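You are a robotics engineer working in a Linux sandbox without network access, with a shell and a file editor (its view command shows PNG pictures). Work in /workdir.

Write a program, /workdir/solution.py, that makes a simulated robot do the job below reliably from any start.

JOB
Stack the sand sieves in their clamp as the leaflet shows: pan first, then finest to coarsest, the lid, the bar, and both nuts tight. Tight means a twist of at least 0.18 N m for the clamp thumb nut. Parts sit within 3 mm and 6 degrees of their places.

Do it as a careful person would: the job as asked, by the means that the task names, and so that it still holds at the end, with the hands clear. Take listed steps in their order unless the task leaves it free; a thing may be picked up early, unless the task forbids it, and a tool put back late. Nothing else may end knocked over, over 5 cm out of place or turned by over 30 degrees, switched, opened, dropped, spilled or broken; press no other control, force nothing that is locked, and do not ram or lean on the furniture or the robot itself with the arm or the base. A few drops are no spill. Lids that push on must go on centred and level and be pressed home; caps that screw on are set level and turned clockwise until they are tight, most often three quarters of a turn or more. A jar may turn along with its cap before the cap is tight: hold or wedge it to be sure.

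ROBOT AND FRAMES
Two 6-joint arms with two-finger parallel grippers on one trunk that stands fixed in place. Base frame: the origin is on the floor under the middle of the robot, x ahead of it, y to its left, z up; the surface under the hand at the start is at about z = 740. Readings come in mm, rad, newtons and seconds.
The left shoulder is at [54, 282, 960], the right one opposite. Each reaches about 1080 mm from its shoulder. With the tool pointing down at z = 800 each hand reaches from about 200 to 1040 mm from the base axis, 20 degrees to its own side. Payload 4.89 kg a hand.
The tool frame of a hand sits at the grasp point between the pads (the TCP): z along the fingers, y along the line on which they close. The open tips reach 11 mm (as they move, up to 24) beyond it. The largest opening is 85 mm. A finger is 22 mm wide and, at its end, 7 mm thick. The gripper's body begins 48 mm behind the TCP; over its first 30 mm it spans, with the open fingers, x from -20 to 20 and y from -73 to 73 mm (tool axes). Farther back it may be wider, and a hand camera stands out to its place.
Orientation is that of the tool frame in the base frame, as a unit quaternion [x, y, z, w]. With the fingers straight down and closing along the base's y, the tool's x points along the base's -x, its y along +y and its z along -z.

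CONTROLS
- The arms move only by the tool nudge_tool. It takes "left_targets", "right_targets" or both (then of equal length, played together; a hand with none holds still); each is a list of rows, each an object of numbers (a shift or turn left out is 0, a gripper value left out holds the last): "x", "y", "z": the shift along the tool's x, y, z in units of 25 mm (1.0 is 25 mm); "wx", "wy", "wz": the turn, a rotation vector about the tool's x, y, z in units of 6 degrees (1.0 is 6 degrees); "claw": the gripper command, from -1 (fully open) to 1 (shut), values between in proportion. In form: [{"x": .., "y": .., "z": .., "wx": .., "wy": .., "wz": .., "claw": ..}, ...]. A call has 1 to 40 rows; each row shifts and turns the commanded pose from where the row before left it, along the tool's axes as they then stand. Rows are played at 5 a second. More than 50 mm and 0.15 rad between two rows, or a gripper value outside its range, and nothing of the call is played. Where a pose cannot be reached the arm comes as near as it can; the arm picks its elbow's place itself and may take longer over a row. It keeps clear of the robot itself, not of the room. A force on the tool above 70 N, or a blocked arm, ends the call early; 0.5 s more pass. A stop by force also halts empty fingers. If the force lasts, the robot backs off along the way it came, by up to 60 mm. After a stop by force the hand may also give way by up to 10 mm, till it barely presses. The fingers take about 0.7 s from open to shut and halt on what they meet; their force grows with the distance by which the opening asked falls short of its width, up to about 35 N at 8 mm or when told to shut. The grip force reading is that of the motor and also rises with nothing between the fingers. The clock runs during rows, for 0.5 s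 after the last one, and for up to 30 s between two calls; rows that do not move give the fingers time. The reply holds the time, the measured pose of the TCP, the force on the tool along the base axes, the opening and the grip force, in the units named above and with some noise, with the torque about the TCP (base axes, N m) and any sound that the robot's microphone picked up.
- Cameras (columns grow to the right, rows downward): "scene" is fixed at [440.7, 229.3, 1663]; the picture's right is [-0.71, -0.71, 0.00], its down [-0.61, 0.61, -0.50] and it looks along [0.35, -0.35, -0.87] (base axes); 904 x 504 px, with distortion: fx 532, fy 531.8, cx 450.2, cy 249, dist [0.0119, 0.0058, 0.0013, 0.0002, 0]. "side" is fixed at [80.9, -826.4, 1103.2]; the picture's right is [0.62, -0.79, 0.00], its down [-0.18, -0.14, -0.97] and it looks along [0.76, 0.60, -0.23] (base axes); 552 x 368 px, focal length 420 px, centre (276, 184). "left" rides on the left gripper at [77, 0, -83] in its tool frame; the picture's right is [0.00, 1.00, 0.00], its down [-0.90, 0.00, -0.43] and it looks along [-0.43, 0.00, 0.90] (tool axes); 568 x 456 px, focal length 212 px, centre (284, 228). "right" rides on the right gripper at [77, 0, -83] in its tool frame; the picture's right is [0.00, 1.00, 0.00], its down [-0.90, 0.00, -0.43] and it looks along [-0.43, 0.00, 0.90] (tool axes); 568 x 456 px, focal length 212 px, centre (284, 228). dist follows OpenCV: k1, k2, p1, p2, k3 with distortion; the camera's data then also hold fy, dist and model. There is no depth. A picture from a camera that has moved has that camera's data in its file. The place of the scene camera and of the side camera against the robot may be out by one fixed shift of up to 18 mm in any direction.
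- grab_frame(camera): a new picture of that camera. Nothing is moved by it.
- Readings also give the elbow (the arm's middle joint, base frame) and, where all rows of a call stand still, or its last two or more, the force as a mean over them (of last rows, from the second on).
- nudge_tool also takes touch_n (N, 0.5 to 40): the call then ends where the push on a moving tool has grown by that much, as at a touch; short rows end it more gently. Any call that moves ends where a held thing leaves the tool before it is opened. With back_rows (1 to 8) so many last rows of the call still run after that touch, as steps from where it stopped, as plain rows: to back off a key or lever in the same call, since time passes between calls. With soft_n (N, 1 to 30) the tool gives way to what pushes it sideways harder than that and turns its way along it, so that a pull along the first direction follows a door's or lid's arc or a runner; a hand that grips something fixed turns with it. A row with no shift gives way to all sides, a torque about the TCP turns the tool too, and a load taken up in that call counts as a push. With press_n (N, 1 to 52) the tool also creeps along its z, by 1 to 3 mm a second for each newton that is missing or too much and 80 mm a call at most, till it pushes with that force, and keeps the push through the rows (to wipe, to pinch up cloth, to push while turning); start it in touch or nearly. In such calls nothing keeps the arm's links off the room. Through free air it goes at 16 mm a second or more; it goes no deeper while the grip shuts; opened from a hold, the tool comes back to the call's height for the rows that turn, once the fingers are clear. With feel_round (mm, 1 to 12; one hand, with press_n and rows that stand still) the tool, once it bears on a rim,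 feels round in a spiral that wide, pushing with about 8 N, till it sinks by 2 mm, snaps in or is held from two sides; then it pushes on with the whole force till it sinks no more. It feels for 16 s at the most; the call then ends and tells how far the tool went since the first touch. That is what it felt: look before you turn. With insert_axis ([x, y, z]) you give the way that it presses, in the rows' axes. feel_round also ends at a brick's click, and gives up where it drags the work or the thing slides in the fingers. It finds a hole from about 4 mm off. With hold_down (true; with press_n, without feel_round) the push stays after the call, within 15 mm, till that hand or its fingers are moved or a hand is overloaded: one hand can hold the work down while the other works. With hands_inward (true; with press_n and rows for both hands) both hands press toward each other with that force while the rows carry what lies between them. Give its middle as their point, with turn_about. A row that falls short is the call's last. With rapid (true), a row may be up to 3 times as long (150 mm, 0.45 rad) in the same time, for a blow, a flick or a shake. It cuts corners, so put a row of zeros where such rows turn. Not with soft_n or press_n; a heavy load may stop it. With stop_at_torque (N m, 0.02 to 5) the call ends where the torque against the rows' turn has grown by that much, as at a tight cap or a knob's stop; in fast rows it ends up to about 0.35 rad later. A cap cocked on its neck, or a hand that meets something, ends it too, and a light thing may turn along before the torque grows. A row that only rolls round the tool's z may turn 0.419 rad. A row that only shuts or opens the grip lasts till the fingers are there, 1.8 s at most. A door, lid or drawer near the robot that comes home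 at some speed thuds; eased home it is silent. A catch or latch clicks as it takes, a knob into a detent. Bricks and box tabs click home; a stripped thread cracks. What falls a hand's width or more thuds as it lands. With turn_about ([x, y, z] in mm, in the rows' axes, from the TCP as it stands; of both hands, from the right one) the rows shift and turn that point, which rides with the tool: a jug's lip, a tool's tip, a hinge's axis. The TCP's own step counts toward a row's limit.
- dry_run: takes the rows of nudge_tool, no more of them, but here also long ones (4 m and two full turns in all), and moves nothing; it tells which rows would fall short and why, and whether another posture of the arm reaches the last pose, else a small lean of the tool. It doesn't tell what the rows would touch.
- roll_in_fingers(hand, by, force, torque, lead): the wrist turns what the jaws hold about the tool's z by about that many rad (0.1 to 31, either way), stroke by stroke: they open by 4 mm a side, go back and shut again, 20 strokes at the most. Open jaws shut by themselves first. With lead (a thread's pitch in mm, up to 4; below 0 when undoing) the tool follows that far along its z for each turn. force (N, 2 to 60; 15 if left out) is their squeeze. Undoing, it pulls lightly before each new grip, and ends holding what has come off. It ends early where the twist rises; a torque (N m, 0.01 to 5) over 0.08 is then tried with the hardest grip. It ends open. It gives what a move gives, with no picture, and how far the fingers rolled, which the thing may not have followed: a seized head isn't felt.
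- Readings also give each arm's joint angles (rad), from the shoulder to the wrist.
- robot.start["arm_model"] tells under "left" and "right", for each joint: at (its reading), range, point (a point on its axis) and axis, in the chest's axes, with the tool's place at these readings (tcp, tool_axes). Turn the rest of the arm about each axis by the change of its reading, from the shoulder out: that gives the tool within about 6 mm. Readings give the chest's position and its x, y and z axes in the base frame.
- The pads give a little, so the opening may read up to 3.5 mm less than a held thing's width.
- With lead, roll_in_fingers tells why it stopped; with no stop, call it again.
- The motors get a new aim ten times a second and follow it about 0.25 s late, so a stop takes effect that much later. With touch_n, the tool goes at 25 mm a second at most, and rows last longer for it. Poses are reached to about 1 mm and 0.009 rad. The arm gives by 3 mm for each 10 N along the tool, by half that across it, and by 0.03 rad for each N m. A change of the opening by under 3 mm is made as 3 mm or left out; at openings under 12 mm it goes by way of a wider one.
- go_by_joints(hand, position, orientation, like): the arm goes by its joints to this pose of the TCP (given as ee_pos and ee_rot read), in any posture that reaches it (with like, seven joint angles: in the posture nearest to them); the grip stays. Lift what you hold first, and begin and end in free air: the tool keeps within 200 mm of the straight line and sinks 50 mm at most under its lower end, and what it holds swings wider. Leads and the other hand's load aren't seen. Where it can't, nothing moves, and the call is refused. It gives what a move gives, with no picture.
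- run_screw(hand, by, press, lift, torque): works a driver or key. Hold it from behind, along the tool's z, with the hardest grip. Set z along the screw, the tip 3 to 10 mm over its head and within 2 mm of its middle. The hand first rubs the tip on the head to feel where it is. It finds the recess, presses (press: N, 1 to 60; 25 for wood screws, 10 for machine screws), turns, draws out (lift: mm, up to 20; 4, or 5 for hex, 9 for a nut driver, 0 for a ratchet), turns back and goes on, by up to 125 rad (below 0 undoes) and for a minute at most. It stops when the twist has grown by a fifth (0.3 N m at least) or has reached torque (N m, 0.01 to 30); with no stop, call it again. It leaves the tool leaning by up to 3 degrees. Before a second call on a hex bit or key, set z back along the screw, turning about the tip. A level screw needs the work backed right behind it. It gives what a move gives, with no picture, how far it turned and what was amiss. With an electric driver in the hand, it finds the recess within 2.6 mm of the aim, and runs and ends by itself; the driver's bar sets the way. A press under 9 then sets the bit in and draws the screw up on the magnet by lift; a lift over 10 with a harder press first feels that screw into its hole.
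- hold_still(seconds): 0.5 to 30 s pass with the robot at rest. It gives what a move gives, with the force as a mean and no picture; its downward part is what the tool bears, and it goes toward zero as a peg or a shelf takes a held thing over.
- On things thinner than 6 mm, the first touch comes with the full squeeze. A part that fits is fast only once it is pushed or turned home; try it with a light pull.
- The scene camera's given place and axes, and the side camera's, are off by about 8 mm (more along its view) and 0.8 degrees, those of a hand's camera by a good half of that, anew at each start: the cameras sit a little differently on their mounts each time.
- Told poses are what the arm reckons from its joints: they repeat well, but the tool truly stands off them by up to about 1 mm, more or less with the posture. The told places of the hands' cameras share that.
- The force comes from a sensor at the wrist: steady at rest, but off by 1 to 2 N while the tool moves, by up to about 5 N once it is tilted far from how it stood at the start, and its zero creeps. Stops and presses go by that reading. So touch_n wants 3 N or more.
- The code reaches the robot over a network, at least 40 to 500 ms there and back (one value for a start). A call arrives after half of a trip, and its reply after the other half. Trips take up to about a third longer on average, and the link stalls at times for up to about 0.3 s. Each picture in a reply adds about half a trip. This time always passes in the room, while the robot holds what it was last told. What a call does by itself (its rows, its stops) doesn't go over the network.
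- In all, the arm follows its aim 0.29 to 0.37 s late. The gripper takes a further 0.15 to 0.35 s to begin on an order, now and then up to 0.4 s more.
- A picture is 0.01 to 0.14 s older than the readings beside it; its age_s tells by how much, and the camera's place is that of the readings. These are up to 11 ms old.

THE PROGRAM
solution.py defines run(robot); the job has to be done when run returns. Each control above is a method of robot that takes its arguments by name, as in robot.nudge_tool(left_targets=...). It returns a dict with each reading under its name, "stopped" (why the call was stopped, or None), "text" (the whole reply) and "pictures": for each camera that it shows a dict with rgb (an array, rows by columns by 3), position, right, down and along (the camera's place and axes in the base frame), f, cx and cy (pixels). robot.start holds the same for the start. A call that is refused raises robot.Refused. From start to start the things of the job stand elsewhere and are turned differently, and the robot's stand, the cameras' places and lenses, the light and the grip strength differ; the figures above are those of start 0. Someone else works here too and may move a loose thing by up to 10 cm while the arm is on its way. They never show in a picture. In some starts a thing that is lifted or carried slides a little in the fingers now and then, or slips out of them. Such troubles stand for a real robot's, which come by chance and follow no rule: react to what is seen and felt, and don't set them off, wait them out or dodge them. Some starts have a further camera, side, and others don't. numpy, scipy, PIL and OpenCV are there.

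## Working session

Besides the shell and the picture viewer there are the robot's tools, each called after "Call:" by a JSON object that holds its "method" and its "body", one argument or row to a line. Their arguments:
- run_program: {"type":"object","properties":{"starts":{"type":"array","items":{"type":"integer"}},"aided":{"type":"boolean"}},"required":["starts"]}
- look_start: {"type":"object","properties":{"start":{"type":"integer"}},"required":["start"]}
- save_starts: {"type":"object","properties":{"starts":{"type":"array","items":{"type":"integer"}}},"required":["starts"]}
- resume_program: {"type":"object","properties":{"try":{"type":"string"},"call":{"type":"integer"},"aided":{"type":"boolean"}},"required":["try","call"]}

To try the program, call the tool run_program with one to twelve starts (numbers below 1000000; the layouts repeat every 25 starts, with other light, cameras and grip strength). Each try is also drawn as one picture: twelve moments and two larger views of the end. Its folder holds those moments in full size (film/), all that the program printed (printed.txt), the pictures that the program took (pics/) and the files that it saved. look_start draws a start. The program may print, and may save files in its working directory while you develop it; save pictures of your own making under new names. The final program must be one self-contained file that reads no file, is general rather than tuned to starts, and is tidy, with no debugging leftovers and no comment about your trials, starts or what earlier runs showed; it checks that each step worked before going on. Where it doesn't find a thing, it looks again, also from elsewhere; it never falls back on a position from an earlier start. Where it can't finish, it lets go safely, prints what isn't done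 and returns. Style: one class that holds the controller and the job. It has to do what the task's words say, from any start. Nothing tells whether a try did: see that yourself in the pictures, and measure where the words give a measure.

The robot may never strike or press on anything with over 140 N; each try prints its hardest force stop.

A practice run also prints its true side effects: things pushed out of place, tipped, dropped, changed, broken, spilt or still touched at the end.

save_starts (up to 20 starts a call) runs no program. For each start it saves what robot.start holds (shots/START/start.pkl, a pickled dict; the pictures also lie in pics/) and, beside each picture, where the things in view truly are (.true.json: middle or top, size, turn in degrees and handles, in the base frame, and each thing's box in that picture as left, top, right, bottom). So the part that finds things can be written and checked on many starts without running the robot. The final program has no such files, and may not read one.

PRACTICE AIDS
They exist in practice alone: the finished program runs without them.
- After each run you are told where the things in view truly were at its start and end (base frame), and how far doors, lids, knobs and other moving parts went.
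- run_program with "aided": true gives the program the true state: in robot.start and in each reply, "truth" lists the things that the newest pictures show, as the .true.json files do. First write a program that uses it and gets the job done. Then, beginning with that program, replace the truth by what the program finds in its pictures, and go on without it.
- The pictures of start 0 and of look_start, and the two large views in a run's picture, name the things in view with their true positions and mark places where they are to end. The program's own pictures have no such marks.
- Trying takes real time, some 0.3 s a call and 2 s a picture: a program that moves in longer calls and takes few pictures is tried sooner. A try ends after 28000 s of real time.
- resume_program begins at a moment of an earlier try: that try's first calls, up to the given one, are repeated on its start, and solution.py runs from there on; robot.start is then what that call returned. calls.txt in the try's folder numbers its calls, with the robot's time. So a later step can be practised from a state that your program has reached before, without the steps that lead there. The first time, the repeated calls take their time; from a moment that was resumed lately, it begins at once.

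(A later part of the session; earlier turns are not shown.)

```bash
cd /workdir && cat src/a_head.py src/b_motion.py
```

```text
"""Stack the sand sieves in their clamp: pan, sieves from fine to coarse, lid, bar and both nuts.

Lengths are in mm and angles in degrees unless a name says otherwise. A pose is a pair of a
position and a rotation matrix; a part's own frame stands at the middle of its underside.
"""
from copy import copy
from functools import cache
from types import SimpleNamespace as Record

import cv2
import numpy as np
from scipy import ndimage
from scipy.spatial.transform import Rotation

# The kit.
TABLE_Z = 740.0
RINGS = ("pan", "blue", "green", "yellow", "red")  # pan, then 0.25, 0.5, 2 and 4 mm mesh
NUTS = ("first nut", "second nut")
PARTS = (*RINGS, "lid", "bar", *NUTS)
RING_RADIUS, RING_HEIGHT, RING_PITCH, RING_PLAY, WALL_RADIUS = 51.0, 34.0, 27.0, 1.2, 48.5
LID_RADIUS, LID_TOP, KNOB_RADIUS, KNOB_TOP = 50.0, 10.0, 12.0, 27.0
BAR_HALF, BAR_UNDERSIDE, BAR_TOP, FOOT_OFFSET, FOOT_HALF = (90.0, 12.0), 22.0, 34.0, 33.0, 7.0
NUT_RADIUS, NUT_HEIGHT, COLLAR_RADIUS, COLLAR_HEIGHT = 14.0, 14.0, 7.0, 3.0
PLATE_HALF, PLATE_TOP, RECESS_FLOOR, RECESS_RADIUS = (100.0, 68.0), 19.0, 12.0, 47.6
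ROD_OFFSET, ROD_RADIUS, ROD_TOP = 74.0, 3.0, 202.0
THREAD_PITCH, FREE_TURNS = 1.0, 6.0  # turns of a nut from the tip of its rod down to the bar
TIGHT_TWIST = 0.22  # N m; leaves a margin over the 0.18 asked for
CLAMP_DRAW = 35.0  # how far a clamp at the end of the arms' reach is drawn nearer

# Ways in which a fallen part may lie. On its side, the bar's frame is under the beam, with the feet along -y.
BAR_ON_SIDE, BAR_ON_BACK, NUT_UPTURNED = "bar on its side", "bar on its back", "upturned nut"

# How each kind of part is held: height of the finger tips, opening before and after, gap when held.
HOLDS = {
    "ring": Record(floor=14.0, opening=24.0, release=14.0, gap=(1.5, 7.0)),
    "lid": Record(floor=12.0, opening=44.0, release=36.0, gap=(20.0, 26.5)),
    "bar": Record(floor=22.0, opening=44.0, release=36.0, gap=(20.0, 26.5)),
    BAR_ON_SIDE: Record(floor=12.0, opening=34.0, release=24.0, gap=(8.0, 14.5)),
    BAR_ON_BACK: Record(floor=2.5, opening=44.0, release=36.0, gap=(20.0, 26.5)),
    "nut": Record(floor=2.5, opening=44.0, release=38.0, gap=(24.0, 30.0)),
}
LEANS = (0, 10, 20, 30, 38, 46, 56, -15, -30, -45)

# The robot.
HANDS = ("right", "left")
UPPER_ARM, FOREARM, WRIST_OFFSET, WRIST_LINK, TOOL_LENGTH = 425.0, 392.0, 134.0, 100.0, 242.0
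TIP, PAD_HALF, FULL_OPENING = 24.0, 11.0, 85.0
ARM_GIVE = 6.0  # how far the arm lags behind its aim while it slides the clamp
LAST_RESORT = 40.0  # the cost of a grasp that leaves the arm next to no reach or room to spare
UP = np.array([0.0, 0.0, 1.0])
DOWN = np.diag([-1.0, 1.0, -1.0])

# Seeing. A tint is the log of red over green and of blue over green, less that of the table.
GREY = (-0.31, 0.07)
BANDS = {"blue": (-0.55, 0.6), "green": (-0.82, -0.47), "yellow": (0.02, -1.55), "red": (1.0, -0.19)}
BRASS = -0.33  # brass is less blue than this
SHAPES = {  # from above: half sizes, corner radius, height, and how far in from the outline it is solid
    "clamp": (PLATE_HALF, 0, PLATE_TOP, 18), "ring": ((0, 0), LID_RADIUS, 20, 16),
    "bar": (BAR_HALF, 0, BAR_TOP, 12), "nut": ((0, 0), NUT_RADIUS, NUT_HEIGHT, 14),
}
STEP, GLINT, WALL = range(3)  # sorts of edge: between two colours, a bright line, a step on an upright wall
CELL, LAYER = 4.0, 36.0
CELLS = np.array([[(x, y, TABLE_Z) for y in np.arange(-960, 520, CELL)] for x in np.arange(480, 1280, CELL)])
LOOKOUTS = {  # x, y, yaw and lean of the tool
    "right": ((740, -620, 0, 0), (850, -620, -25, 20), (860, -400, 15, 20), (740, -420, -70, 0), (760, -260, 70, 0),
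              (760, -170, 0, 0)),
    "left": ((740, 220, 0, 0), (830, 200, -5, 20), (840, 20, -25, 20), (740, 60, 70, 0), (700, -20, -70, 0),
             (720, -90, 0, 0)),
}
LOOK_HEIGHT = TABLE_Z + 300

# How far a pose may be off before a picture is taken: shifts in mm, turns in rad.
ON_MOUNT = (5.0, 5.0, 5.0, 0.01, 0.01, 0.01)
ON_TABLE = (10.0, 10.0, 1e-6, 1e-6, 1e-6, 0.1)
WELL_KNOWN = (1.0, 1.0, 1e-6, 1e-6, 1e-6, 0.004)
IN_HAND = (4.0, 0.8, 4.0, 0.02, 0.08, 0.01)
ON_ROD = (3.0, 3.0, 1.0, 0.005, 0.005, 1e-6)
ON_STACK = (3.0, 3.0, 3.0, 0.04, 0.04, 0.02)
LEVEL = (20.0, 20.0, 10.0, 1e-6, 1e-6, 1e-6)
ASKEW = (20.0, 20.0, 10.0, 0.2, 0.2, 0.2)


def vec(*values):
    return np.array(values, float)


def norm(v):
    return np.linalg.norm(v, axis=-1)


def unit(v):
    return v / np.maximum(norm(v), 1e-9)[..., None]


def turn(rotation_vector):
    return Rotation.from_rotvec(rotation_vector).as_matrix()


def turn_vector(matrix):
    return Rotation.from_matrix(matrix).as_rotvec()


def spin(yaw):
    return turn(np.radians(yaw)[..., None] * UP)


def yaw_of(matrix):
    """The turn about the vertical that is left of a rotation once its tilt is taken out."""
    return np.degrees(np.arctan2(matrix[..., 1, 0] - matrix[..., 0, 1], matrix[..., 0, 0] + matrix[..., 1, 1]))


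def tilt_of(matrix):
    return np.degrees(np.arccos(np.clip(matrix[2, 2], -1, 1)))


def pitch(angle):
    return turn(vec(0, np.radians(angle), 0))


def compose(a, b):
    return a[0] + a[1] @ b[0], a[1] @ b[1]


def inverse(a):
    return -a[1].T @ a[0], a[1].T


def raised(pose, height):
    return pose[0] + height * UP, pose[1]


def shifted(pose, change):
    """The pose after a small shift and turn (six numbers, mm and rad) along its own axes."""
    return compose(pose, (change[:3], turn(change[3:])))


def placed(pose, points):
    return pose[0] + points @ pose[1].T


def sample(image, pixels):
    """Values of a picture between its pixels; zero outside of it."""
    rows = pixels.reshape(-1, pixels.shape[-2], 2).astype(np.float32)
    return cv2.remap(image, rows, None, cv2.INTER_LINEAR).reshape(pixels.shape[:-1] + image.shape[2:])


def circle(radius, z, count, x=0.0, y=0.0):
    a = np.linspace(0, 2 * np.pi, count, endpoint=False)
    return np.stack([x + radius * np.cos(a), y + radius * np.sin(a), np.full(count, z)], -1)


def tip_reach(opening):
    """How far the finger tips stand out beyond the TCP."""
    return TIP - 13.0 * (opening / FULL_OPENING) ** 3


def kind_of(name):
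    return "ring" if name in RINGS else "nut" if name in (*NUTS, NUT_UPTURNED) else name


def cheapest(choices):
    """The choice that costs the least, or None if none can be carried out."""
    return min((choice for choice in choices if np.isfinite(choice.cost)), key=lambda c: c.cost, default=None)


class SieveStacker:
    """The controller and the job."""

    def __init__(self, robot):
        self.robot = robot
        self.state = robot.start
        chest, axes = vec(*self.state["chest position"]), np.array(self.state["chest axes"])
        self.shoulder = {h: chest + vec(*self.state["arm_model"][h]["point"][0]) @ axes for h in HANDS}
        self.aim = {h: self.pose(h) for h in HANDS}
        self.load = {h: None for h in HANDS}
        self.parts = {}
        self.stacked = []
        self.clamp = None
        self.eye = {h: compose(inverse(self.pose(h)), self.told_pose(self.state["pictures"][h])) for h in HANDS}
        self.mount = {h: np.zeros(6) for h in HANDS}
        self.table_tint = {}
        self.margin = np.zeros(CELLS.shape[:2])
        self.clutter = np.full((1, 1, 1), np.inf)
        self.top_offset = np.zeros(3)
        self.nuts = {}
        self.shape = {name: name for name in ("clamp", *PARTS)}  # a part that has toppled shows another shape
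        self.setbacks = []

    # ------------------------------------------------------------------ moving

    def pose(self, hand):
        return vec(*self.state[hand + "_ee_pos"]), Rotation.from_quat(self.state[hand + "_ee_rot"]).as_matrix()

    def force(self, hand):
        return vec(*self.state[hand + "_ft_force"])

    def gap(self, hand):
        return self.state[hand + "_finger_gap"]

    def rest(self, seconds=0.6):
        self.state = self.robot.hold_still(seconds=seconds)

    def play(self, hand, poses, opening=None, free=True, **options):
        """Lead the tool through the poses, one row each; tells why it was stopped, if it was."""
        rows, last = [], self.aim[hand]
        for pose in poses:
            shift, rotation = compose(inverse(last), pose)
            values = [*shift / 25.0, *np.degrees(turn_vector(rotation)) / 6.0]
            rows.append(dict(zip(("x", "y", "z", "wx", "wy", "wz"), map(float, values))))
            last = pose
        if opening is not None:
            rows[0]["claw"] = float(np.clip(1 - 2 * opening / FULL_OPENING, -1, 1))
        for i in range(0, len(rows), 40):
            self.state = self.robot.nudge_tool(**{hand + "_targets": rows[i:i + 40]}, **options)
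            if self.state["stopped"] or "out of reach" in self.state["text"]:
                self.aim[hand] = self.pose(hand)
                return self.state["stopped"] or "out of reach"
        if free:
            shift, rotation = compose(inverse(last), self.pose(hand))
            angle = turn_vector(rotation)
            last = compose(last, (shift * (1.0 if norm(shift) > 1.5 else 0.5),
                                  turn(angle * (1.0 if norm(angle) > 0.01 else 0.5))))
        self.aim[hand] = last
        return None

    @staticmethod
    def line(start, end, step=40.0, angle=7.0):
        """Poses from one to another; yaw and tilt are blended apart, so the wrist never rolls the long way."""
        yaws = [yaw_of(pose[1] @ DOWN) for pose in (start, end)]
        tilts = [turn_vector(pose[1] @ DOWN @ spin(yaw).T) for pose, yaw in zip((start, end), yaws)]
        swing = abs(yaws[1] - yaws[0]) + np.degrees(norm(tilts[1] - tilts[0]))
        count = int(max(1, np.ceil(norm(end[0] - start[0]) / step), np.ceil(swing / angle)))
        s = np.arange(1, count + 1) / count
        points = start[0] + s[:, None] * (end[0] - start[0])
        rotations = turn(tilts[0] + s[:, None] * (tilts[1] - tilts[0])) @ spin(yaws[0] + s * (yaws[1] - yaws[0])) @ DOWN
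        return list(zip(points, rotations))

    def move(self, hand, pose, step=20.0, **options):
        return self.play(hand, self.line(self.aim[hand], pose, step), **options)

    def settle(self, hand, pose, within=0.6):
        """Go to a pose in free air and take out what the arm is off by."""
        for _ in range(4):
            shift, rotation = compose(inverse(pose), self.pose(hand))
            if norm(shift) < within and norm(turn_vector(rotation)) < 0.01:
                break
            self.move(hand, pose)

    def grip(self, hand, opening):
        self.play(hand, [self.aim[hand]] * 3, opening, free=False)

    def travel(self, hand, goal, opening=None):
        """Go to a pose by the shortest of a few detours that is in reach and clear of everything."""
        start = self.aim[hand]
        ends = self.judge(hand, np.array([start[0], goal[0]]), np.array([start[1], goal[1]]), opening)
        want_room, want_slack = min(30.0, ends.room.min() - 2), min(10.0, ends.slack.min() - 1)

        def via(pose, height, back):
            inward = unit((self.shoulder[hand] - pose[0]) * (1, 1, 0))
            return raised((pose[0] + back * inward, pose[1]), max(0.0, TABLE_Z + height - pose[0][2]))

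        routes = [[start, via(start, h0, b0), via(goal, h1, b1), goal]
                  for h0, h1 in ((0, 0), (150, 150), (285, 0), (0, 285), (285, 285), (330, 330))
                  for b0 in (0, 60, 150, 260) for b1 in (0, 60, 150, 260)]
        load = self.load[hand]

        def length(route):  # what is carried had better stay over the table
            astray = load and any(self.look_up(self.margin, compose(pose, load.seat)[0]) == 0 for pose in route[1:3])
            return sum(norm(b[0] - a[0]) for a, b in zip(route, route[1:])) + (400 if astray else 0)

        routes.sort(key=length)
        best, best_room = None, min(2.0, want_room)
        for route in routes:
            legs = [(a, b) for a, b in zip(route, route[1:]) if norm(b[0] - a[0]) > 0 or a is route[1]]
            fine = [pose for a, b in legs for pose in self.line(a, b, 15.0, 5.0)]
            verdict = self.judge(hand, *map(np.array, zip(*fine)), opening)
            if verdict.slack.min() >= want_slack and verdict.room.min() > best_room:
                best, best_room = legs, verdict.room.min()
                if best_room >= want_room:
                    break
        if best is None:
            return "no clear way"
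        step = 30.0 if load else 42.0
        poses = [pose for a, b in best for pose in self.line(a, b, step) + [b]]
        return self.play(hand, poses, opening)

    def park(self, hand):
        if norm(self.aim[hand][0] - self.parking(hand)) > 20:
            self.travel(hand, (self.parking(hand), DOWN))

    def parking(self, hand):
        return self.shoulder[hand] + vec(400, 0, 90)

    def make_way_for(self, hand):
        self.park(HANDS[1 - HANDS.index(hand)])

    def rise(self, hand, height):
        return self.move(hand, raised(self.aim[hand], height))

    # ------------------------------------------------------------------ reach and room

    @staticmethod
    def hand_balls(opening):
        """Balls (x, y, z, radius) in the tool frame that cover the hand; the first twelve are the fingers."""
        half, back = opening / 2, TIP - tip_reach(opening)
        balls = [(x, s * (half + 4), z - back, 7) for x in (-5, 5) for s in (-1, 1) for z in (18, 6, -8)]
        for s in (-1, 1):
            balls += [(0, s * (half + 14), -24 - back, 17), (0, s * (32 + 0.65 * half), -42, 19),
                      (0, s * (44 + 0.3 * half), -62, 21)]
        balls += [(0, 0, -72, 28), (84, 0, -95, 21), (56, 0, -108, 11), (-40, 0, -96, 27)]
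        balls += [(0, 0, z, 41) for z in (-115, -140, -165, -190, -215)] + [(0, 0, -TOOL_LENGTH, 55)]
        return np.array(balls, float)

    @staticmethod
    def part_balls(kind):
        if kind == "bar":
            return np.array([(x, 0, 28, 15) for x in np.linspace(-80, 80, 11)] + [(-33, 0, 12, 15), (33, 0, 12, 15)])
        if kind == "nut":
            return np.array([(0, 0, 7, 15.0)])
        return np.column_stack([circle(35, 17, 12), np.full(12, 19.0)])

    def arm_balls(self, hand, points, rotations):
        """For tool poses: the arm's length to spare, the wrist's roll, and balls that cover wrist and forearm."""
        side = 1.0 if hand == "right" else -1.0
        shoulder, axis = self.shoulder[hand], rotations[:, :, 2]
        wrist = points - TOOL_LENGTH * axis
        out = wrist - shoulder
        heading = np.arctan2(out[:, 1], out[:, 0]) - side * np.arcsin(WRIST_OFFSET / norm(out[:, :2]).clip(150))
        across = np.stack([-np.sin(heading), np.cos(heading), 0 * heading], -1)
        link = unit(np.cross(axis, across))
        knuckle = wrist - WRIST_LINK * link
        end = knuckle - side * WRIST_OFFSET * across
        span = norm(end - shoulder)
        along = unit(end - shoulder)
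        run = ((span ** 2 + UPPER_ARM ** 2 - FOREARM ** 2) / (2 * span)).clip(0, UPPER_ARM)
        elbow = shoulder + run[:, None] * along + np.sqrt(UPPER_ARM ** 2 - run ** 2)[:, None] * np.cross(along, across)
        roll = np.degrees(np.arccos(np.clip(-(link * rotations[:, :, 0]).sum(-1), -1, 1)))
        centres = [knuckle, (wrist + knuckle) / 2, (knuckle + end) / 2]
        centres += [end + s * (elbow - end) for s in np.linspace(0, 0.8, 7)]
        return UPPER_ARM + FOREARM - span, roll, np.stack(centres, 1), np.full(len(centres), 60.0)

    def stack_height(self):
        """The height over the table at which the next part comes to rest."""
        rings = sum(name in RINGS for name in self.stacked)
        return (RECESS_FLOOR + RING_PITCH * rings + LID_TOP * ("lid" in self.stacked)
                + BAR_TOP * ("bar" in self.stacked))

    def obstacles(self, without=None):
        """Upright blocks with round corners: (name, pose, half sizes, corner radius, top)."""
        blocks = []
        for name, pose in self.parts.items():
            if name != without:
                kind, flat = kind_of(name), (vec(*pose[0][:2], TABLE_Z), spin(yaw_of(pose[1])))
                half, radius, top = {"ring": ((0, 0), RING_RADIUS, RING_HEIGHT), "lid": ((0, 0), LID_RADIUS, LID_TOP),
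                                     "bar": (BAR_HALF, 0, BAR_TOP), "nut": ((0, 0), NUT_RADIUS, NUT_HEIGHT)}[kind]
                blocks.append((name, flat, half, radius, top + pose[0][2] - TABLE_Z))
                if kind == "lid":
                    blocks.append((name, flat, half, KNOB_RADIUS, KNOB_TOP + pose[0][2] - TABLE_Z))
        if self.clamp is not None:
            blocks.append(("plate", self.clamp, PLATE_HALF, 0, PLATE_TOP))
            blocks.append(("stack", self.clamp, (0, 0), RING_RADIUS, min(self.stack_height() + 6, 180.0)))
            if "bar" in self.stacked:
                blocks.append(("stack", self.clamp, BAR_HALF, 0, self.stack_height()))
            for side in (-1, 1):
                rod = (self.rod(side), self.clamp[1])
                blocks.append(("rod", rod, (0, 0), *((NUT_RADIUS, ROD_TOP + 8) if "bar" in self.stacked
                                                     else (ROD_RADIUS, ROD_TOP))))
        return blocks

    def rod(self, side):
        return self.clamp[0] + side * ROD_OFFSET * self.clamp[1][:, 0]

    @staticmethod
    def distance(points, block):
        _, (origin, rotation), half, radius, top = block
        local = (points - origin) @ rotation
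        flat = np.abs(local[..., :2]) - half
        aside = np.hypot(flat[..., 0].clip(0), flat[..., 1].clip(0)) + flat.max(-1).clip(None, 0) - radius
        above = local[..., 2] - top
        return np.hypot(aside.clip(0), above.clip(0)) + np.maximum(aside, above).clip(None, 0)

    def judge(self, hand, points, rotations, opening=None, without=None, beside=()):
        """Reach to spare, roll and free room at tool poses. The fingers may be close to the blocks in beside."""
        balls = self.hand_balls(self.gap(hand) if opening is None else opening)
        load = self.load[hand]
        if load and not beside:
            held = self.part_balls(kind_of(load.name))
            balls = np.vstack([balls, np.column_stack([load.seat[0] + held[:, :3] @ load.seat[1].T, held[:, 3]])])
        slack, roll, arm, arm_radii = self.arm_balls(hand, points, rotations)
        centres = np.concatenate([points[:, None] + balls[:, :3] @ rotations.transpose(0, 2, 1), arm], 1)
        radii = np.concatenate([balls[:, 3], arm_radii])
        room = (centres[..., 2] - radii - TABLE_Z)[:, 12 * ("table" in beside):].min(1)
        room = np.minimum(room, (self.look_up(self.clutter, centres) - radii).min(1))
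        for block in self.obstacles(without):
            room = np.minimum(room, (self.distance(centres, block) - radii)[:, 12 * (block[0] in beside):].min(1))
        return Record(slack=slack, roll=roll, room=room)

    # ------------------------------------------------------------------ choosing grasps

    @staticmethod
    def grasp(kind, lean, side=1):
        """The tool's pose in the part's frame. It may lean about the line on which the fingers close."""
        rotation = pitch(-lean) @ DOWN
        offset = 5.0 * np.clip(lean / 30.0, -1, 1)
        height = HOLDS[kind].floor + (PAD_HALF - abs(offset)) * abs(np.sin(np.radians(lean)))
        pinch = vec(0, side * WALL_RADIUS if kind == "ring" else 0, height)
        return pinch - rotation @ vec(offset, 0, TIP), rotation

    def hold_of(self, name):
        return HOLDS[kind_of(self.shape[name])]

    def grasps(self, name):
        """All ways to hold a part, each with a cost that grows with its lean."""
        kind = kind_of(self.shape[name])
        found = [Record(lean=lean, cant=0, pose=self.grasp(kind, lean, side),
                        cost=abs(lean) / 15 + (lean / 30) ** 2 + (lean < 0) + LAST_RESORT / 2 * (lean > 50))
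                 for lean in LEANS for side in ((1, -1) if kind == "ring" else (1,))]
        if kind == "bar":  # a far bar can be fetched by two opposite edges
            for lean in (0, 20):
                for cant in (-35, -25, -15, 15, 25, 35):
                    rotation = turn(vec(np.radians(cant), 0, 0)) @ self.grasp(kind, lean)[1]
                    pose = ((BAR_UNDERSIDE + BAR_TOP) / 2 * UP - rotation @ vec(0, 0, TIP - 10), rotation)
                    found.append(Record(lean=lean, cant=cant, pose=pose, cost=5 + lean / 20 + abs(cant) / 20))
        return found

    def options(self, hand, name):
        """The grasps to choose from; only the present one if the hand holds the part."""
        load = self.load[hand]
        return [Record(lean=0, cant=0, pose=inverse(load.seat))] if load else self.grasps(name)

    def site_costs(self, hand, name, origin, yaws, lifts, beside, tilt=np.eye(3)):
        """What it costs to have the part at a place, for each grasp and yaw; infinite where that can't be done."""
        spins, costs = tilt @ spin(np.asarray(yaws, float)), []
        for grasp in self.options(hand, name):
            points = (origin + spins @ grasp.pose[0])[:, None] + np.outer(lifts, tilt[:, 2])
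            rotations = np.repeat(spins @ grasp.pose[1], len(lifts), 0)
            verdict = self.judge(hand, points.reshape(-1, 3), rotations, self.hold_of(name).opening, name, beside)
            slack, room = (v.reshape(len(yaws), -1).min(1) for v in (verdict.slack, verdict.room))
            roll = verdict.roll.reshape(len(yaws), -1).max(1)
            cost = ((35 - slack).clip(0) / 12) ** 2 + ((28 - room).clip(0) / 8) ** 2 + (roll / 110) ** 2
            cost += LAST_RESORT * (slack < 8) + LAST_RESORT * (room < 4)
            possible = (slack > 2) & (room > -3) & (roll < 160) & (abs(yaw_of(spins)) < 172)
            costs.append(np.where(possible, cost, np.inf))
        return np.array(costs)

    def table_costs(self, hand, name, pose):
        yaws = yaw_of(pose[1]) + vec(0, 180) if name == "bar" else np.arange(-165.0, 166, 15)
        below = [block[0] for block in self.obstacles(name) if block[4] < pose[0][2] - TABLE_Z + 8]
        lifts = (0, 20, 45, 70) + (120, 170) * ("plate" in below)
        tilt = pose[1] @ spin(-yaw_of(pose[1]))
        return yaws, self.site_costs(hand, name, pose[0], yaws, lifts, ("table", *below), tilt)

    def stack_costs(self, hand, name, origin):
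        kind = kind_of(name)
        yaws = yaw_of(self.clamp[1]) + vec(0, 180) if kind == "bar" else np.arange(-170.0, 171, 10)
        lifts = np.linspace(0, self.entry_height(kind), 8 if kind == "ring" else 3)
        beside = ("table", "plate", "stack") + (("rod",) if kind == "nut" else ())
        costs = self.site_costs(hand, name, origin, yaws, lifts, beside)
        grasps = self.options(hand, name)
        costs[[grasp.lean < -20 for grasp in grasps]] += 8  # leaning back, the camera hardly sees the clamp
        costs[[grasp.cant != 0 for grasp in grasps]] = np.inf
        return yaws, costs

    def entry_height(self, kind):
        """How far over its place a part is brought in, to be clear of the rods."""
        return ROD_TOP + 18 - self.stack_height() - (BAR_UNDERSIDE - 6 if kind == "bar" else 0)

    def best_transfer(self, hand, name, source, target):
        grasps = self.grasps(name)
        total = source[1].min(1) + target[1].min(1)
        total += [grasp.cost + 2 * self.setbacks.count((name, hand, grasp.lean)) for grasp in grasps]
        i = int(np.argmin(total))
        return Record(hand=hand, cost=total[i], grasp=grasps[i].pose, lean=grasps[i].lean, spot=None,
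                      pick_yaw=source[0][np.argmin(source[1][i])], place_yaw=target[0][np.argmin(target[1][i])])

    def free_spots(self, name):
        """Places on the table, within reach of both arms, where a part can be set down; the roomiest first."""
        xs, ys = np.meshgrid(np.arange(600.0, 960, 20), np.arange(-560.0, 300, 20))
        origins = np.column_stack([xs.ravel(), ys.ravel(), np.full(xs.size, TABLE_Z)])
        balls, spots = self.part_balls(kind_of(name)), []
        for yaw in (range(0, 180, 30) if name == "bar" else (0,)):
            points = origins[:, None] + (balls[:, :3] * (1, 1, 0)) @ spin(yaw).T
            room = np.min([self.distance(points, block) for block in self.obstacles(name)], 0)
            room = (np.minimum(room, self.look_up(self.margin, points)) - balls[:, 3]).min(1)
            spots += [(origin, yaw, min(r, 45.0)) for origin, r in zip(origins, room) if r > 14]
        return spots

    def fetch_costs(self, name):
        return {h: self.table_costs(h, name, self.parts[name]) for h in HANDS}

    def detours(self, name, picks, places, count):
        """Transfers of a part to the most promising free spots; the cost of each includes the way on from there."""
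        lean_costs = [grasp.cost for grasp in self.grasps(name)]
        first = min(HANDS, key=lambda h: np.min(picks[h][1].min(1) + lean_costs))
        second = min(HANDS, key=lambda h: np.min(places[h][1].min(1) + lean_costs))

        def promise(spot):
            stretch = sum(max(0.0, norm((spot[0] - self.shoulder[h])[:2]) - 850) for h in (first, second))
            return 0.3 * stretch - spot[2] + 0.01 * norm(spot[0] - self.parts[name][0])

        legs = []
        for spot, yaw, room in sorted(self.free_spots(name), key=promise):
            if len(legs) < count and all(norm(spot - leg.spot) >= 50 or yaw != leg.lie for leg in legs):
                pose = (spot, spin(yaw))
                leg = self.best_transfer(first, name, picks[first], self.table_costs(first, name, pose))
                again = self.foresee(name).table_costs(second, name, pose)
                leg.cost += self.best_transfer(second, name, again, places[second]).cost + 4 + (45 - room) / 15
                leg.spot, leg.lie = spot, yaw
                legs.append(leg)
        return legs

    def plan(self, name, origin):
        """Choose hand and grasp to bring a part to its place, or else to a spot from which that can be done."""
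        picks, places = self.fetch_costs(name), {h: self.stack_costs(h, name, origin) for h in HANDS}
        transfers = [self.best_transfer(h, name, picks[h], places[h]) for h in HANDS]
        direct = min(transfer.cost for transfer in transfers)
        if direct >= 7:
            transfers += self.detours(name, picks, places, 40 if name == "bar" or direct > LAST_RESORT else 5)
        return cheapest(transfers)

    def foresee(self, name):
        """A copy of this controller, for planning only, that takes all parts before this one to be stacked."""
        later = copy(self)
        later.stacked = PARTS[:PARTS.index(name)]
        later.parts = {part: pose for part, pose in self.parts.items() if part not in later.stacked}
        return later
```

```bash
cd /workdir && cat src/d_job.py
```

```text
    # ------------------------------------------------------------------ looking round

    def look_from(self, hand, x, y, yaw, lean):
        """A picture from high over the table, from as near to that place as the arm can be."""
        rotation = spin(yaw) @ pitch(-lean) @ DOWN
        points = np.linspace(vec(x, y, LOOK_HEIGHT), self.parking(hand), 30)
        opening = None if self.load[hand] else FULL_OPENING
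        verdict = self.judge(hand, points, np.array([rotation] * len(points)), opening)
        self.make_way_for(hand)
        self.travel(hand, (points[np.argmax((verdict.slack > 15) & (verdict.room > 25))], rotation), opening)
        return self.snap(hand)

    def survey(self, ahead=0, aside=0, turned=0):
        return [self.look_from(hand, x + ahead, y + aside, yaw + turned, lean)
                for hand in HANDS for x, y, yaw, lean in LOOKOUTS[hand]]

    def take_stock(self):
        """Find everything, and with it where the cameras truly sit on the hands."""
        views = self.survey()
        for hand in HANDS:
            middle = [self.tints(view, CELLS[50:130, 60:320]) for view in views if view.hand == hand]
            self.table_tint[hand] = np.median(np.vstack([tint[seen] for tint, seen in middle]), 0)
        for change in ((50, 110, 25), (-50, -110, -25), None):
            noted = self.register(self.detect(views, calibrate=True))
            missing = [name for name in ("clamp", *PARTS) if name not in noted]
            if not missing:
                return self.map_table(views)
            if change is None:
                raise RuntimeError("found no " + " and no ".join(missing))
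            self.parts, self.clamp = {}, None
            views += self.survey(*change)

    def search(self, name, hand, missed=False):
        """Find a thing that isn't where it was: first from a few sides of that place, then all over the table.

        A part that was missed from close by, and yet seems to be there from afar, isn't lying flat.
        """
        spot = (self.clamp if name == "clamp" else self.parts[name])[0]
        outward = np.degrees(np.arctan2(*(spot - self.shoulder[hand])[1::-1]))
        yaws = outward + vec(45, 0, -45)
        views = [self.look_from(hand, *(spot - 110 * spin(yaw)[:, 0])[:2], yaw, 20) for yaw in yaws]
        on_table = name in self.register([t for t in self.detect(views) if t.name not in NUTS or self.has_room(t)])
        if name != "clamp" and not (on_table and name in NUTS):
            flat = on_table and not (missed and norm(self.parts[name][0] - spot) < 12)
            pose = self.sight_fallen(views, name, 0 if on_table else 100)
            if pose and (pose[0][2] > TABLE_Z + 4 or not (flat or name in NUTS)):
                self.parts[name] = pose
                return
        if on_table:
            return
        if self.load[hand]:
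            self.put_aside(hand)
        for change in ((0, 0, 0), (50, 110, 25), (-50, -110, -25)):
            if name in self.register(self.detect(self.survey(*change))):
                return
        raise RuntimeError(f"can't find the {name} any more")

    # ------------------------------------------------------------------ taking and carrying

    def take(self, name, transfer):
        """Close in on a part, making sure on the way that it is still there; grip it and lift it."""
        hand, hold, planned = transfer.hand, self.hold_of(name), self.parts[name]

        def tool(height):
            over = (height * UP, spin(transfer.pick_yaw - yaw_of(planned[1])))
            return compose(compose(self.parts[name], over), transfer.grasp)

        self.make_way_for(hand)
        if self.travel(hand, tool(70), hold.opening):
            self.setbacks.append((name, hand, transfer.lean))
            self.park(hand)
            return False
        for height in (30, 0):
            pose = self.sight_part(self.snap(hand), name)
            self.parts[name] = pose or self.parts[name]
            if pose is None or norm(pose[0] - planned[0]) > 6:
                break
            if height == 0:
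                self.settle(hand, tool(30), 0.8)
            self.move(hand, tool(height), 5, touch_n=6)
            if abs(self.pose(hand)[0] - tool(height)[0])[2] > 3:
                pose = None
                break
        else:
            as_taken = compose(tool(0), inverse(transfer.grasp))
            self.close_on(hand, name, pose if self.shape[name] == BAR_ON_SIDE else as_taken)
            if self.holding(hand):
                self.rise(hand, 70)
            return self.check_load(hand) is not None
        self.rise(hand, max(0.0, (tool(70)[0] - self.aim[hand][0])[2]))
        if pose is None:
            self.search(name, hand, missed=True)
        return False

    def close_on(self, hand, name, pose):
        self.grip(hand, 0)
        seat = compose(inverse(self.pose(hand)), pose)
        self.load[hand] = Record(name=name, seat=seat, first_seat=seat, source=pose)
        self.parts.pop(name, None)

    def wants_new_grip(self, hand):
        """Whether the part has slid so far in the fingers that it is better set down and taken anew."""
        load = self.load[hand]
        shift, rotation = compose(inverse(load.first_seat), load.seat)
        slid = norm(shift) + tilt_of(rotation) / 4 > (3.5 if load.name in NUTS else 7)
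        return slid and self.setbacks_with(load.name) < 2

    def setbacks_with(self, name):
        return sum(setback[0] == name for setback in self.setbacks)

    def holding(self, hand):
        low, high = self.hold_of(self.load[hand].name).gap
        return low < self.gap(hand) < high

    def held_pose(self, hand):
        return compose(self.pose(hand), self.load[hand].seat)

    def tool_for(self, hand, pose):
        """Where the tool has to be for what it holds to be at this pose."""
        return compose(pose, inverse(self.load[hand].seat))

    def check_load(self, hand):
        """See how the part sits in the fingers now, and give the picture. None if it is gone; it is then looked for."""
        load = self.load[hand]
        if self.holding(hand):
            view = self.snap(hand)
            pinch, toll = vec(0, 0, TIP - 10), 2.0 if load.name in ("lid", *NUTS) else 0.6
            slides = [(vec(x, 0, z), np.eye(3)) for x in (0, -8, 8, -16, 16) for z in (0, -8, 8, 16)]
            slides += [(pinch - pitch(swing) @ pinch, pitch(swing)) for swing in (12, -12, 25, -25)]
            guesses = [compose(view.tool, compose(slide, load.seat)) for slide in slides]
            found = self.fits([view], load.name, guesses, IN_HAND)
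            if found:  # each mm of slide has to be borne out by more edge points
                best = max(found, key=lambda thing: thing.hits - toll * norm(thing.pose[0] - guesses[0][0]))
                load.seat = compose(inverse(view.tool), best.pose)
            self.rest(0.5)
            if self.holding(hand):
                return view
        self.let_go(hand)
        self.rise(hand, max(0.0, TABLE_Z + 110 - self.aim[hand][0][2]))
        self.search(load.name, hand)
        return None

    def let_go(self, hand):
        """Open the fingers; the part is taken to be on the table below till it is seen elsewhere."""
        name, (origin, rotation) = self.load[hand].name, self.held_pose(hand)
        self.grip(hand, self.hold_of(name).release)
        self.load[hand] = None
        self.parts[name] = (vec(*origin[:2], TABLE_Z), spin(yaw_of(rotation)))

    def lower(self, hand, depth, touch=3.5):
        """Go straight down by that much, or till the tool bears on something."""
        self.rest(0.5)
        free, end = self.force(hand), raised(self.aim[hand], -depth)
        for _ in range(4):
            if not self.move(hand, end, 1.0, touch_n=touch, free=False) or not self.holding(hand):
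                break
            self.rest(0.5)
            if (self.force(hand) - free)[2] > 0.4 * touch:
                break

    def set_down(self, hand, pose):
        if self.travel(hand, self.tool_for(hand, raised(pose, 70))) == "no clear way":
            return False
        if self.check_load(hand):
            self.move(hand, self.tool_for(hand, raised(pose, 10)), 5, touch_n=6)
            self.lower(hand, 18)
            self.let_go(hand)
            self.rise(hand, 70)
        return True

    def put_aside(self, hand):
        """Set what the hand holds down on the table, where it came from or on another free spot."""
        name, source, here = self.load[hand].name, self.load[hand].source, self.held_pose(hand)[0]
        spots = self.free_spots(name)
        if source[0][2] < TABLE_Z + 1 and norm(source[0] - here) < 90:
            spots.append((source[0], yaw_of(source[1]), np.inf))
        for spot, yaw, _ in sorted(spots, key=lambda s: 0.1 * norm(s[0] - here) - s[2])[:200]:
            yaws, costs = self.table_costs(hand, name, (spot, spin(float(yaw))))
            if costs.min() < 8 and self.set_down(hand, (spot, spin(yaws[np.argmin(costs)]))):
                return
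        raise RuntimeError(f"found no room to set the {name} down")

    # ------------------------------------------------------------------ righting what has toppled

    def turning_site(self, hand, grasps, opening):
        """A pose on the free table from which the hand can reach each of these grasps; a bar lies along its y."""
        name, here = self.load[hand].name, self.held_pose(hand)[0]
        sites = [(spot, spin(yaw)) for spot, along, _ in self.free_spots(name)[::3]
                 for yaw in ((along - 90,) if name == "bar" else range(-90, 91, 30))]
        tools = [raised(compose(site, grasp), height) for site in sites for grasp in grasps for height in (0, 70)]
        verdict = self.judge(hand, *map(np.array, zip(*tools)), opening, beside=("table",))
        ease = np.min([verdict.slack - 10, 3 * verdict.room - 12, 140 - verdict.roll], 0).reshape(len(sites), -1).min(1)
        if ease.max() < 0:
            raise RuntimeError(f"found no room to turn the {name} over")
        spots = np.array([spot for spot, _ in sites])
        inland = self.look_up(self.margin, spots).clip(0, 100)
        return sites[np.argmax(ease.clip(None, 30) + 0.1 * inland - 0.02 * norm(spots - here))]

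    def lay_out(self, hand, grasps, opening):
        """Set the held part down where it can be turned over with these grasps; gives the site as it then lies."""
        name = self.load[hand].name
        lie = (np.zeros(3), spin(90.0 * (name == "bar")))
        look = raised(self.grasp(kind_of(name), 0), 30)
        site = self.turning_site(hand, (*grasps, look, compose(lie, inverse(self.load[hand].seat))), opening)
        if not self.set_down(hand, compose(site, lie)) or self.travel(hand, compose(site, look), opening):
            return None
        pose = self.sight_part(self.snap(hand), name)
        if pose is None or norm(pose[0] - site[0]) > 15 or self.shape[name] == name:
            return None
        return compose(pose, inverse(lie)) if name == "bar" else (pose[0], site[1])

    def right_nut(self, hand):
        """Right the held nut, which is collar up: stand it on its rim, take a new grip and lay it on its collar."""
        name = self.load[hand].name
        first, second = self.grasp("nut", 43), self.grasp("nut", -47)
        site = self.lay_out(hand, (first, second), HOLDS["nut"].opening)
        if site is None:
            return

        def on_rim(tip, height):
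            return compose(site, ((NUT_RADIUS + height) * UP - pitch(tip) @ UP * NUT_HEIGHT / 2, pitch(tip)))

        def pick(pose, grasp):
            self.settle(hand, raised(compose(pose, grasp), 10))
            self.move(hand, compose(pose, grasp), 2, touch_n=5)
            self.close_on(hand, name, pose)
            self.rise(hand, 25)

        self.move(hand, raised(compose(site, first), 30))
        pick(site, first)
        self.move(hand, self.tool_for(hand, on_rim(90, 20)))
        self.settle(hand, self.tool_for(hand, on_rim(90, 6)))
        self.lower(hand, 9)
        self.grip(hand, 2 * NUT_RADIUS + 5)
        self.rise(hand, 8)
        pick(on_rim(-90, -1), second)
        self.shape[name] = name
        self.set_down(hand, site)

    def right_bar(self, hand):
        """Set the toppled bar down, take it by both feet and roll it over its far edge till it tips on by itself."""
        shape = self.shape["bar"]
        tips, edge = (vec(-3, 0, 25), vec(12, 0, 0)) if shape == BAR_ON_BACK else (vec(25, 0, 22.5), vec(28, 0, 0))
        span, rotation = 2 * (FOOT_OFFSET + FOOT_HALF), pitch(-43) @ DOWN

        def grasp(roll, back=0.0):
            pose = (tips - rotation[:, 2] * (tip_reach(span) + back), rotation)
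            return compose((edge - pitch(roll) @ edge, pitch(roll)), pose)

        site = self.lay_out(hand, (grasp(0), grasp(0, 40), grasp(77), grasp(77, 40)), FULL_OPENING)
        if site is None or self.shape["bar"] != shape:
            return
        self.move(hand, compose(site, grasp(0, 40)))
        self.settle(hand, compose(site, grasp(0, 25)))
        roll = 0
        if not self.move(hand, compose(site, grasp(0)), 2, touch_n=5):
            self.grip(hand, 0)
            roll = 77 if abs(self.gap(hand) - span) < 4 else 0
            arc = [raised(compose(site, grasp(angle)), 1.5) for angle in np.linspace(0, roll, 20)]
            self.play(hand, arc, free=False)
            self.grip(hand, FULL_OPENING)
        self.move(hand, compose(site, grasp(roll, 40)), 4)
        self.rise(hand, 50)
        self.search("bar", hand)

    # ------------------------------------------------------------------ keeping the work within reach

    def clamp_in_reach(self):
        """Whether, with a little to spare, some hand will be able to fit the bar and to turn each nut."""
        for name, side, yaws_needed in (("bar", 0, 1), (NUTS[0], -1, 7), (NUTS[0], 1, 7)):
            later = self.foresee(name)
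            later.clamp = (self.clamp[0] + vec(6, 0, 0), self.clamp[1])
            origin = later.rod(side) + later.stack_height() * UP
            steep = [abs(grasp.lean) <= 30 for grasp in self.grasps(name)]
            costs = np.vstack([later.stack_costs(hand, name, origin)[1][steep] for hand in HANDS])
            if (costs < LAST_RESORT).sum(1).max() < yaws_needed:
                return False
        return True

    def find_clamp(self, hand):
        if not self.watch_clamp(self.snap(hand), ON_TABLE, 12):
            self.search("clamp", hand)

    def draw_clamp(self, hand, way):
        """Set the shut fingers on the floor of the clamp's empty recess, and slide the clamp by the recess's wall."""
        start, yaws, height, lead = self.clamp, np.arange(-170.0, 171, 10), self.entry_height("ring"), 12.0
        origin = start[0] + (RECESS_RADIUS - PAD_HALF - lead) * unit(way) + RECESS_FLOOR * UP
        grasps = self.grasps(NUTS[0])
        costs = self.site_costs(hand, NUTS[0], origin, yaws, np.linspace(0, height, 8), ("table", "plate", "stack"))
        i, j = np.unravel_index(np.argmin(costs + [[3 * grasp.cost] for grasp in grasps]), costs.shape)
        tool = compose((origin, spin(yaws[j])), grasps[i].pose)
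        self.make_way_for(hand)
        if not np.isfinite(costs[i, j]) or self.travel(hand, raised(tool, height), 0):
            return
        self.find_clamp(hand)
        if norm(self.clamp[0] - start[0]) > 4 or norm(self.aim[hand][0] - raised(tool, height)[0]) > 4:
            return
        if not (self.move(hand, raised(tool, 20), 5, touch_n=6) or self.move(hand, tool, 2, touch_n=5)):
            press, farthest = HOLDS["nut"].floor + 2, lead + norm(way) + ARM_GIVE
            for along, down in ((lead / 2, 0), (lead / 2, press), (farthest, press), (farthest - 8, -2)):
                self.move(hand, (tool[0] + along * unit(way) - down * UP, tool[1]), 2, touch_n=30, free=False)
            self.clamp = (start[0] + way, start[1])
        self.rise(hand, tool[0][2] + height - self.aim[hand][0][2])
        self.find_clamp(hand)

    def fetch_clamp(self):
        """Draw the clamp a little nearer if the work on its rods would be out of reach."""
        hand = min(HANDS, key=lambda h: norm(self.shoulder[h] - self.clamp[0]))
        goal = self.clamp[0] + CLAMP_DRAW * unit((self.shoulder[hand] - self.clamp[0]) * (1, 1, 0))
        for _ in range(4):
            if self.clamp_in_reach() or norm(goal - self.clamp[0]) < 8:
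                return
            self.draw_clamp(hand, goal - self.clamp[0])

    def easy_to_fetch(self, name):
        return min(costs.min() for _, costs in self.fetch_costs(name).values()) < LAST_RESORT

    def fetch_early(self, name):
        """Move a part into the open if by its turn the stack would be in the hands' way to it."""
        later = self.foresee(name)
        if later.easy_to_fetch(name) or not self.easy_to_fetch(name):
            return
        places = {h: later.stack_costs(h, name, self.clamp[0] + later.stack_height() * UP) for h in HANDS}
        transfer = cheapest(self.detours(name, self.fetch_costs(name), places, 40))
        if transfer and self.take(name, transfer):
            if not self.set_down(transfer.hand, (transfer.spot, spin(transfer.place_yaw))):
                self.put_aside(transfer.hand)

    # ------------------------------------------------------------------ stacking

    def place_of(self, name):
        """Where a part's underside belongs; a ring or the lid is aimed between the axis and the ring below."""
        foot = self.rod(self.nuts[name].side) if name in NUTS else self.clamp[0] + self.top_offset * (name != "bar")
        return foot + self.stack_height() * UP

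    def watch_clamp(self, view, spread=WELL_KNOWN, reach=5):
        """Correct the clamp's pose by a picture; tells whether the picture shows it where it should be."""
        pose = self.sight(view, "clamp", self.clamp, spread, reach)
        self.clamp = pose or self.clamp
        if pose is None and "bar" in self.stacked:
            pose = self.sight(view, "bar", raised(self.clamp, self.stack_height() - BAR_TOP), WELL_KNOWN, 4)
        return pose is not None

    def bring(self, hand):
        """Carry the held part to over its place, which is checked from there. Gives its yaw on the clamp, or None."""
        name, found = self.load[hand].name, False
        limit = np.inf if self.setbacks_with(name) else LAST_RESORT
        for _ in range(4):
            yaws, costs = self.stack_costs(hand, name, self.place_of(name))
            yaw, planned = yaws[np.argmin(costs)], self.clamp
            over = raised((self.place_of(name), spin(yaw)), self.entry_height(kind_of(name)))
            if costs.min() >= limit or self.travel(hand, self.tool_for(hand, over)) == "no clear way":
                return None
            view = self.check_load(hand)
            if view is None:
                return None
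            if not self.watch_clamp(view, ON_TABLE, 12) and not found:
                self.search("clamp", hand)
                if not self.load[hand]:
                    return None
                found = True
            elif norm(self.held_pose(hand)[0] - over[0]) < 5 and norm(self.clamp[0] - planned[0]) < 4:
                return yaw - yaw_of(planned[1])
        return None

    def height_left(self, hand):
        return (self.held_pose(hand)[0] - self.place_of(self.load[hand].name))[2]

    def feel_in(self, hand, depth, home):
        """Lower a part with holes onto the rods, feeling round wherever it catches."""
        self.move(hand, raised(self.aim[hand], -depth), 1.0, touch_n=4, free=False)
        for _ in range(3):
            if not self.holding(hand) or self.height_left(hand) < home:
                break
            self.play(hand, [self.aim[hand]] * 3, press_n=7, feel_round=4, insert_axis=(-self.aim[hand][1][2]).tolist())
            self.aim[hand] = self.pose(hand)

    def nest(self, hand, yaw):
        """Lower the held part into its place; where it lands on an edge, try again a little to one side."""
        name, rod = self.load[hand].name, ROD_TOP - self.stack_height()
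        kind = kind_of(name)
        if kind in ("bar", "nut"):
            catch, home = (rod - BAR_UNDERSIDE, 4.0) if kind == "bar" else (rod, rod - 2.5)
            tries = [(0, twist) for twist in (0, 0, 0.5, -0.5, 1, -1)]
        else:
            catch, home = RING_HEIGHT - RING_PITCH, 2.8
            tries = [(nudge, 0) for nudge in (0, 0, *circle(1.5, 0, 6), *circle(3.0, 0, 10))]

        def over(height, nudge, twist):
            return self.tool_for(hand, (self.place_of(name) + nudge + height * UP, spin(yaw + twist) @ self.clamp[1]))

        for offsets in tries:
            self.move(hand, over(catch + 9, *offsets), 6, touch_n=8)
            view = self.check_load(hand)
            if view is None or kind == "nut" and self.wants_new_grip(hand):
                return False
            self.watch_clamp(view)
            self.settle(hand, over(catch + 4, *offsets), 0.5)
            if kind in ("bar", "nut"):
                self.feel_in(hand, catch + 8, home)
            else:
                self.lower(hand, catch + 8)
            if self.check_load(hand) is None:
                return False
            if self.height_left(hand) < home:
                return True
            self.rise(hand, max(0.0, catch + 4 - self.height_left(hand)))
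        return False

    def centre(self, hand):
        """Slide a nested ring or lid toward the clamp's axis, so that the play between them doesn't add up.

        It goes no farther than that play, or it would drag the rings below along.
        """
        start = self.held_pose(hand)[0]
        way = (self.clamp[0] - start) * (1, 1, 0)
        goal = start + unit(way) * min(norm(way), RING_PLAY)
        for _ in range(2):
            shift = (goal - self.held_pose(hand)[0]) * (1, 1, 0)
            if self.load[hand].name in (*RINGS, "lid") and norm(shift) > 0.7:
                self.move(hand, (self.aim[hand][0] + 0.8 * shift, self.aim[hand][1]), 0.5, touch_n=4, free=False)

    def leave(self, hand):
        """Let go of a nested part and see whether it sits right; if it doesn't, take hold of it again."""
        load, grasp, rotation = self.load[hand], self.pose(hand), self.held_pose(hand)[1]
        name, place = load.name, self.place_of(load.name) + FREE_TURNS * THREAD_PITCH * (load.name in NUTS) * UP
        self.let_go(hand)
        self.parts[name] = (place, spin(yaw_of(rotation)))
        for height in (45, 75):
            self.move(hand, raised(grasp, height))
            view = self.snap(hand)
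            self.watch_clamp(view)
            pose = self.sight(view, name, self.parts[name], ON_STACK)
            seated = pose is not None and pose[0][2] - place[2] < 3.5 and tilt_of(pose[1]) < 4
            if seated:
                break
        del self.parts[name]
        if seated:
            self.top_offset = (pose[0] - self.clamp[0]) * (0.5, 0.5, 0)
            self.move(hand, raised(grasp, max(height, self.entry_height(kind_of(name)))))
        else:
            self.move(hand, grasp, 5, touch_n=6)
            self.grip(hand, 0)
            self.load[hand] = load
        return seated

    def fit_in(self, hand):
        """Put the held part in its place and leave it there. Tells whether that worked."""
        yaw = None if self.wants_new_grip(hand) else self.bring(hand)
        for _ in range(3):
            if yaw is None or not self.nest(hand, yaw):
                break
            self.centre(hand)
            if self.leave(hand):
                return True
        if self.load[hand] and yaw is not None:
            self.rise(hand, max(0.0, self.entry_height(kind_of(self.load[hand].name)) - self.height_left(hand)))
        return False

    def install(self, name):
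        """Fetch a part, by way of a spot in between if need be, and put it in its place."""
        for _ in range(14):
            transfer = self.plan(name, self.place_of(name))
            if transfer is None:
                raise RuntimeError(f"no hand can bring the {name} to its place")
            hand = transfer.hand
            if not self.take(name, transfer):
                continue
            if self.shape[name] == NUT_UPTURNED:
                self.right_nut(hand)
            elif self.shape[name] != name:
                self.right_bar(hand)
            elif transfer.spot is not None:
                self.set_down(hand, (transfer.spot, spin(transfer.place_yaw)))
            elif self.fit_in(hand):
                self.stacked.append(name)
                return
            if self.load[hand]:
                self.setbacks.append((name, hand, transfer.lean))
                self.put_aside(hand)
        raise RuntimeError(f"the {name} wouldn't go into its place")
```

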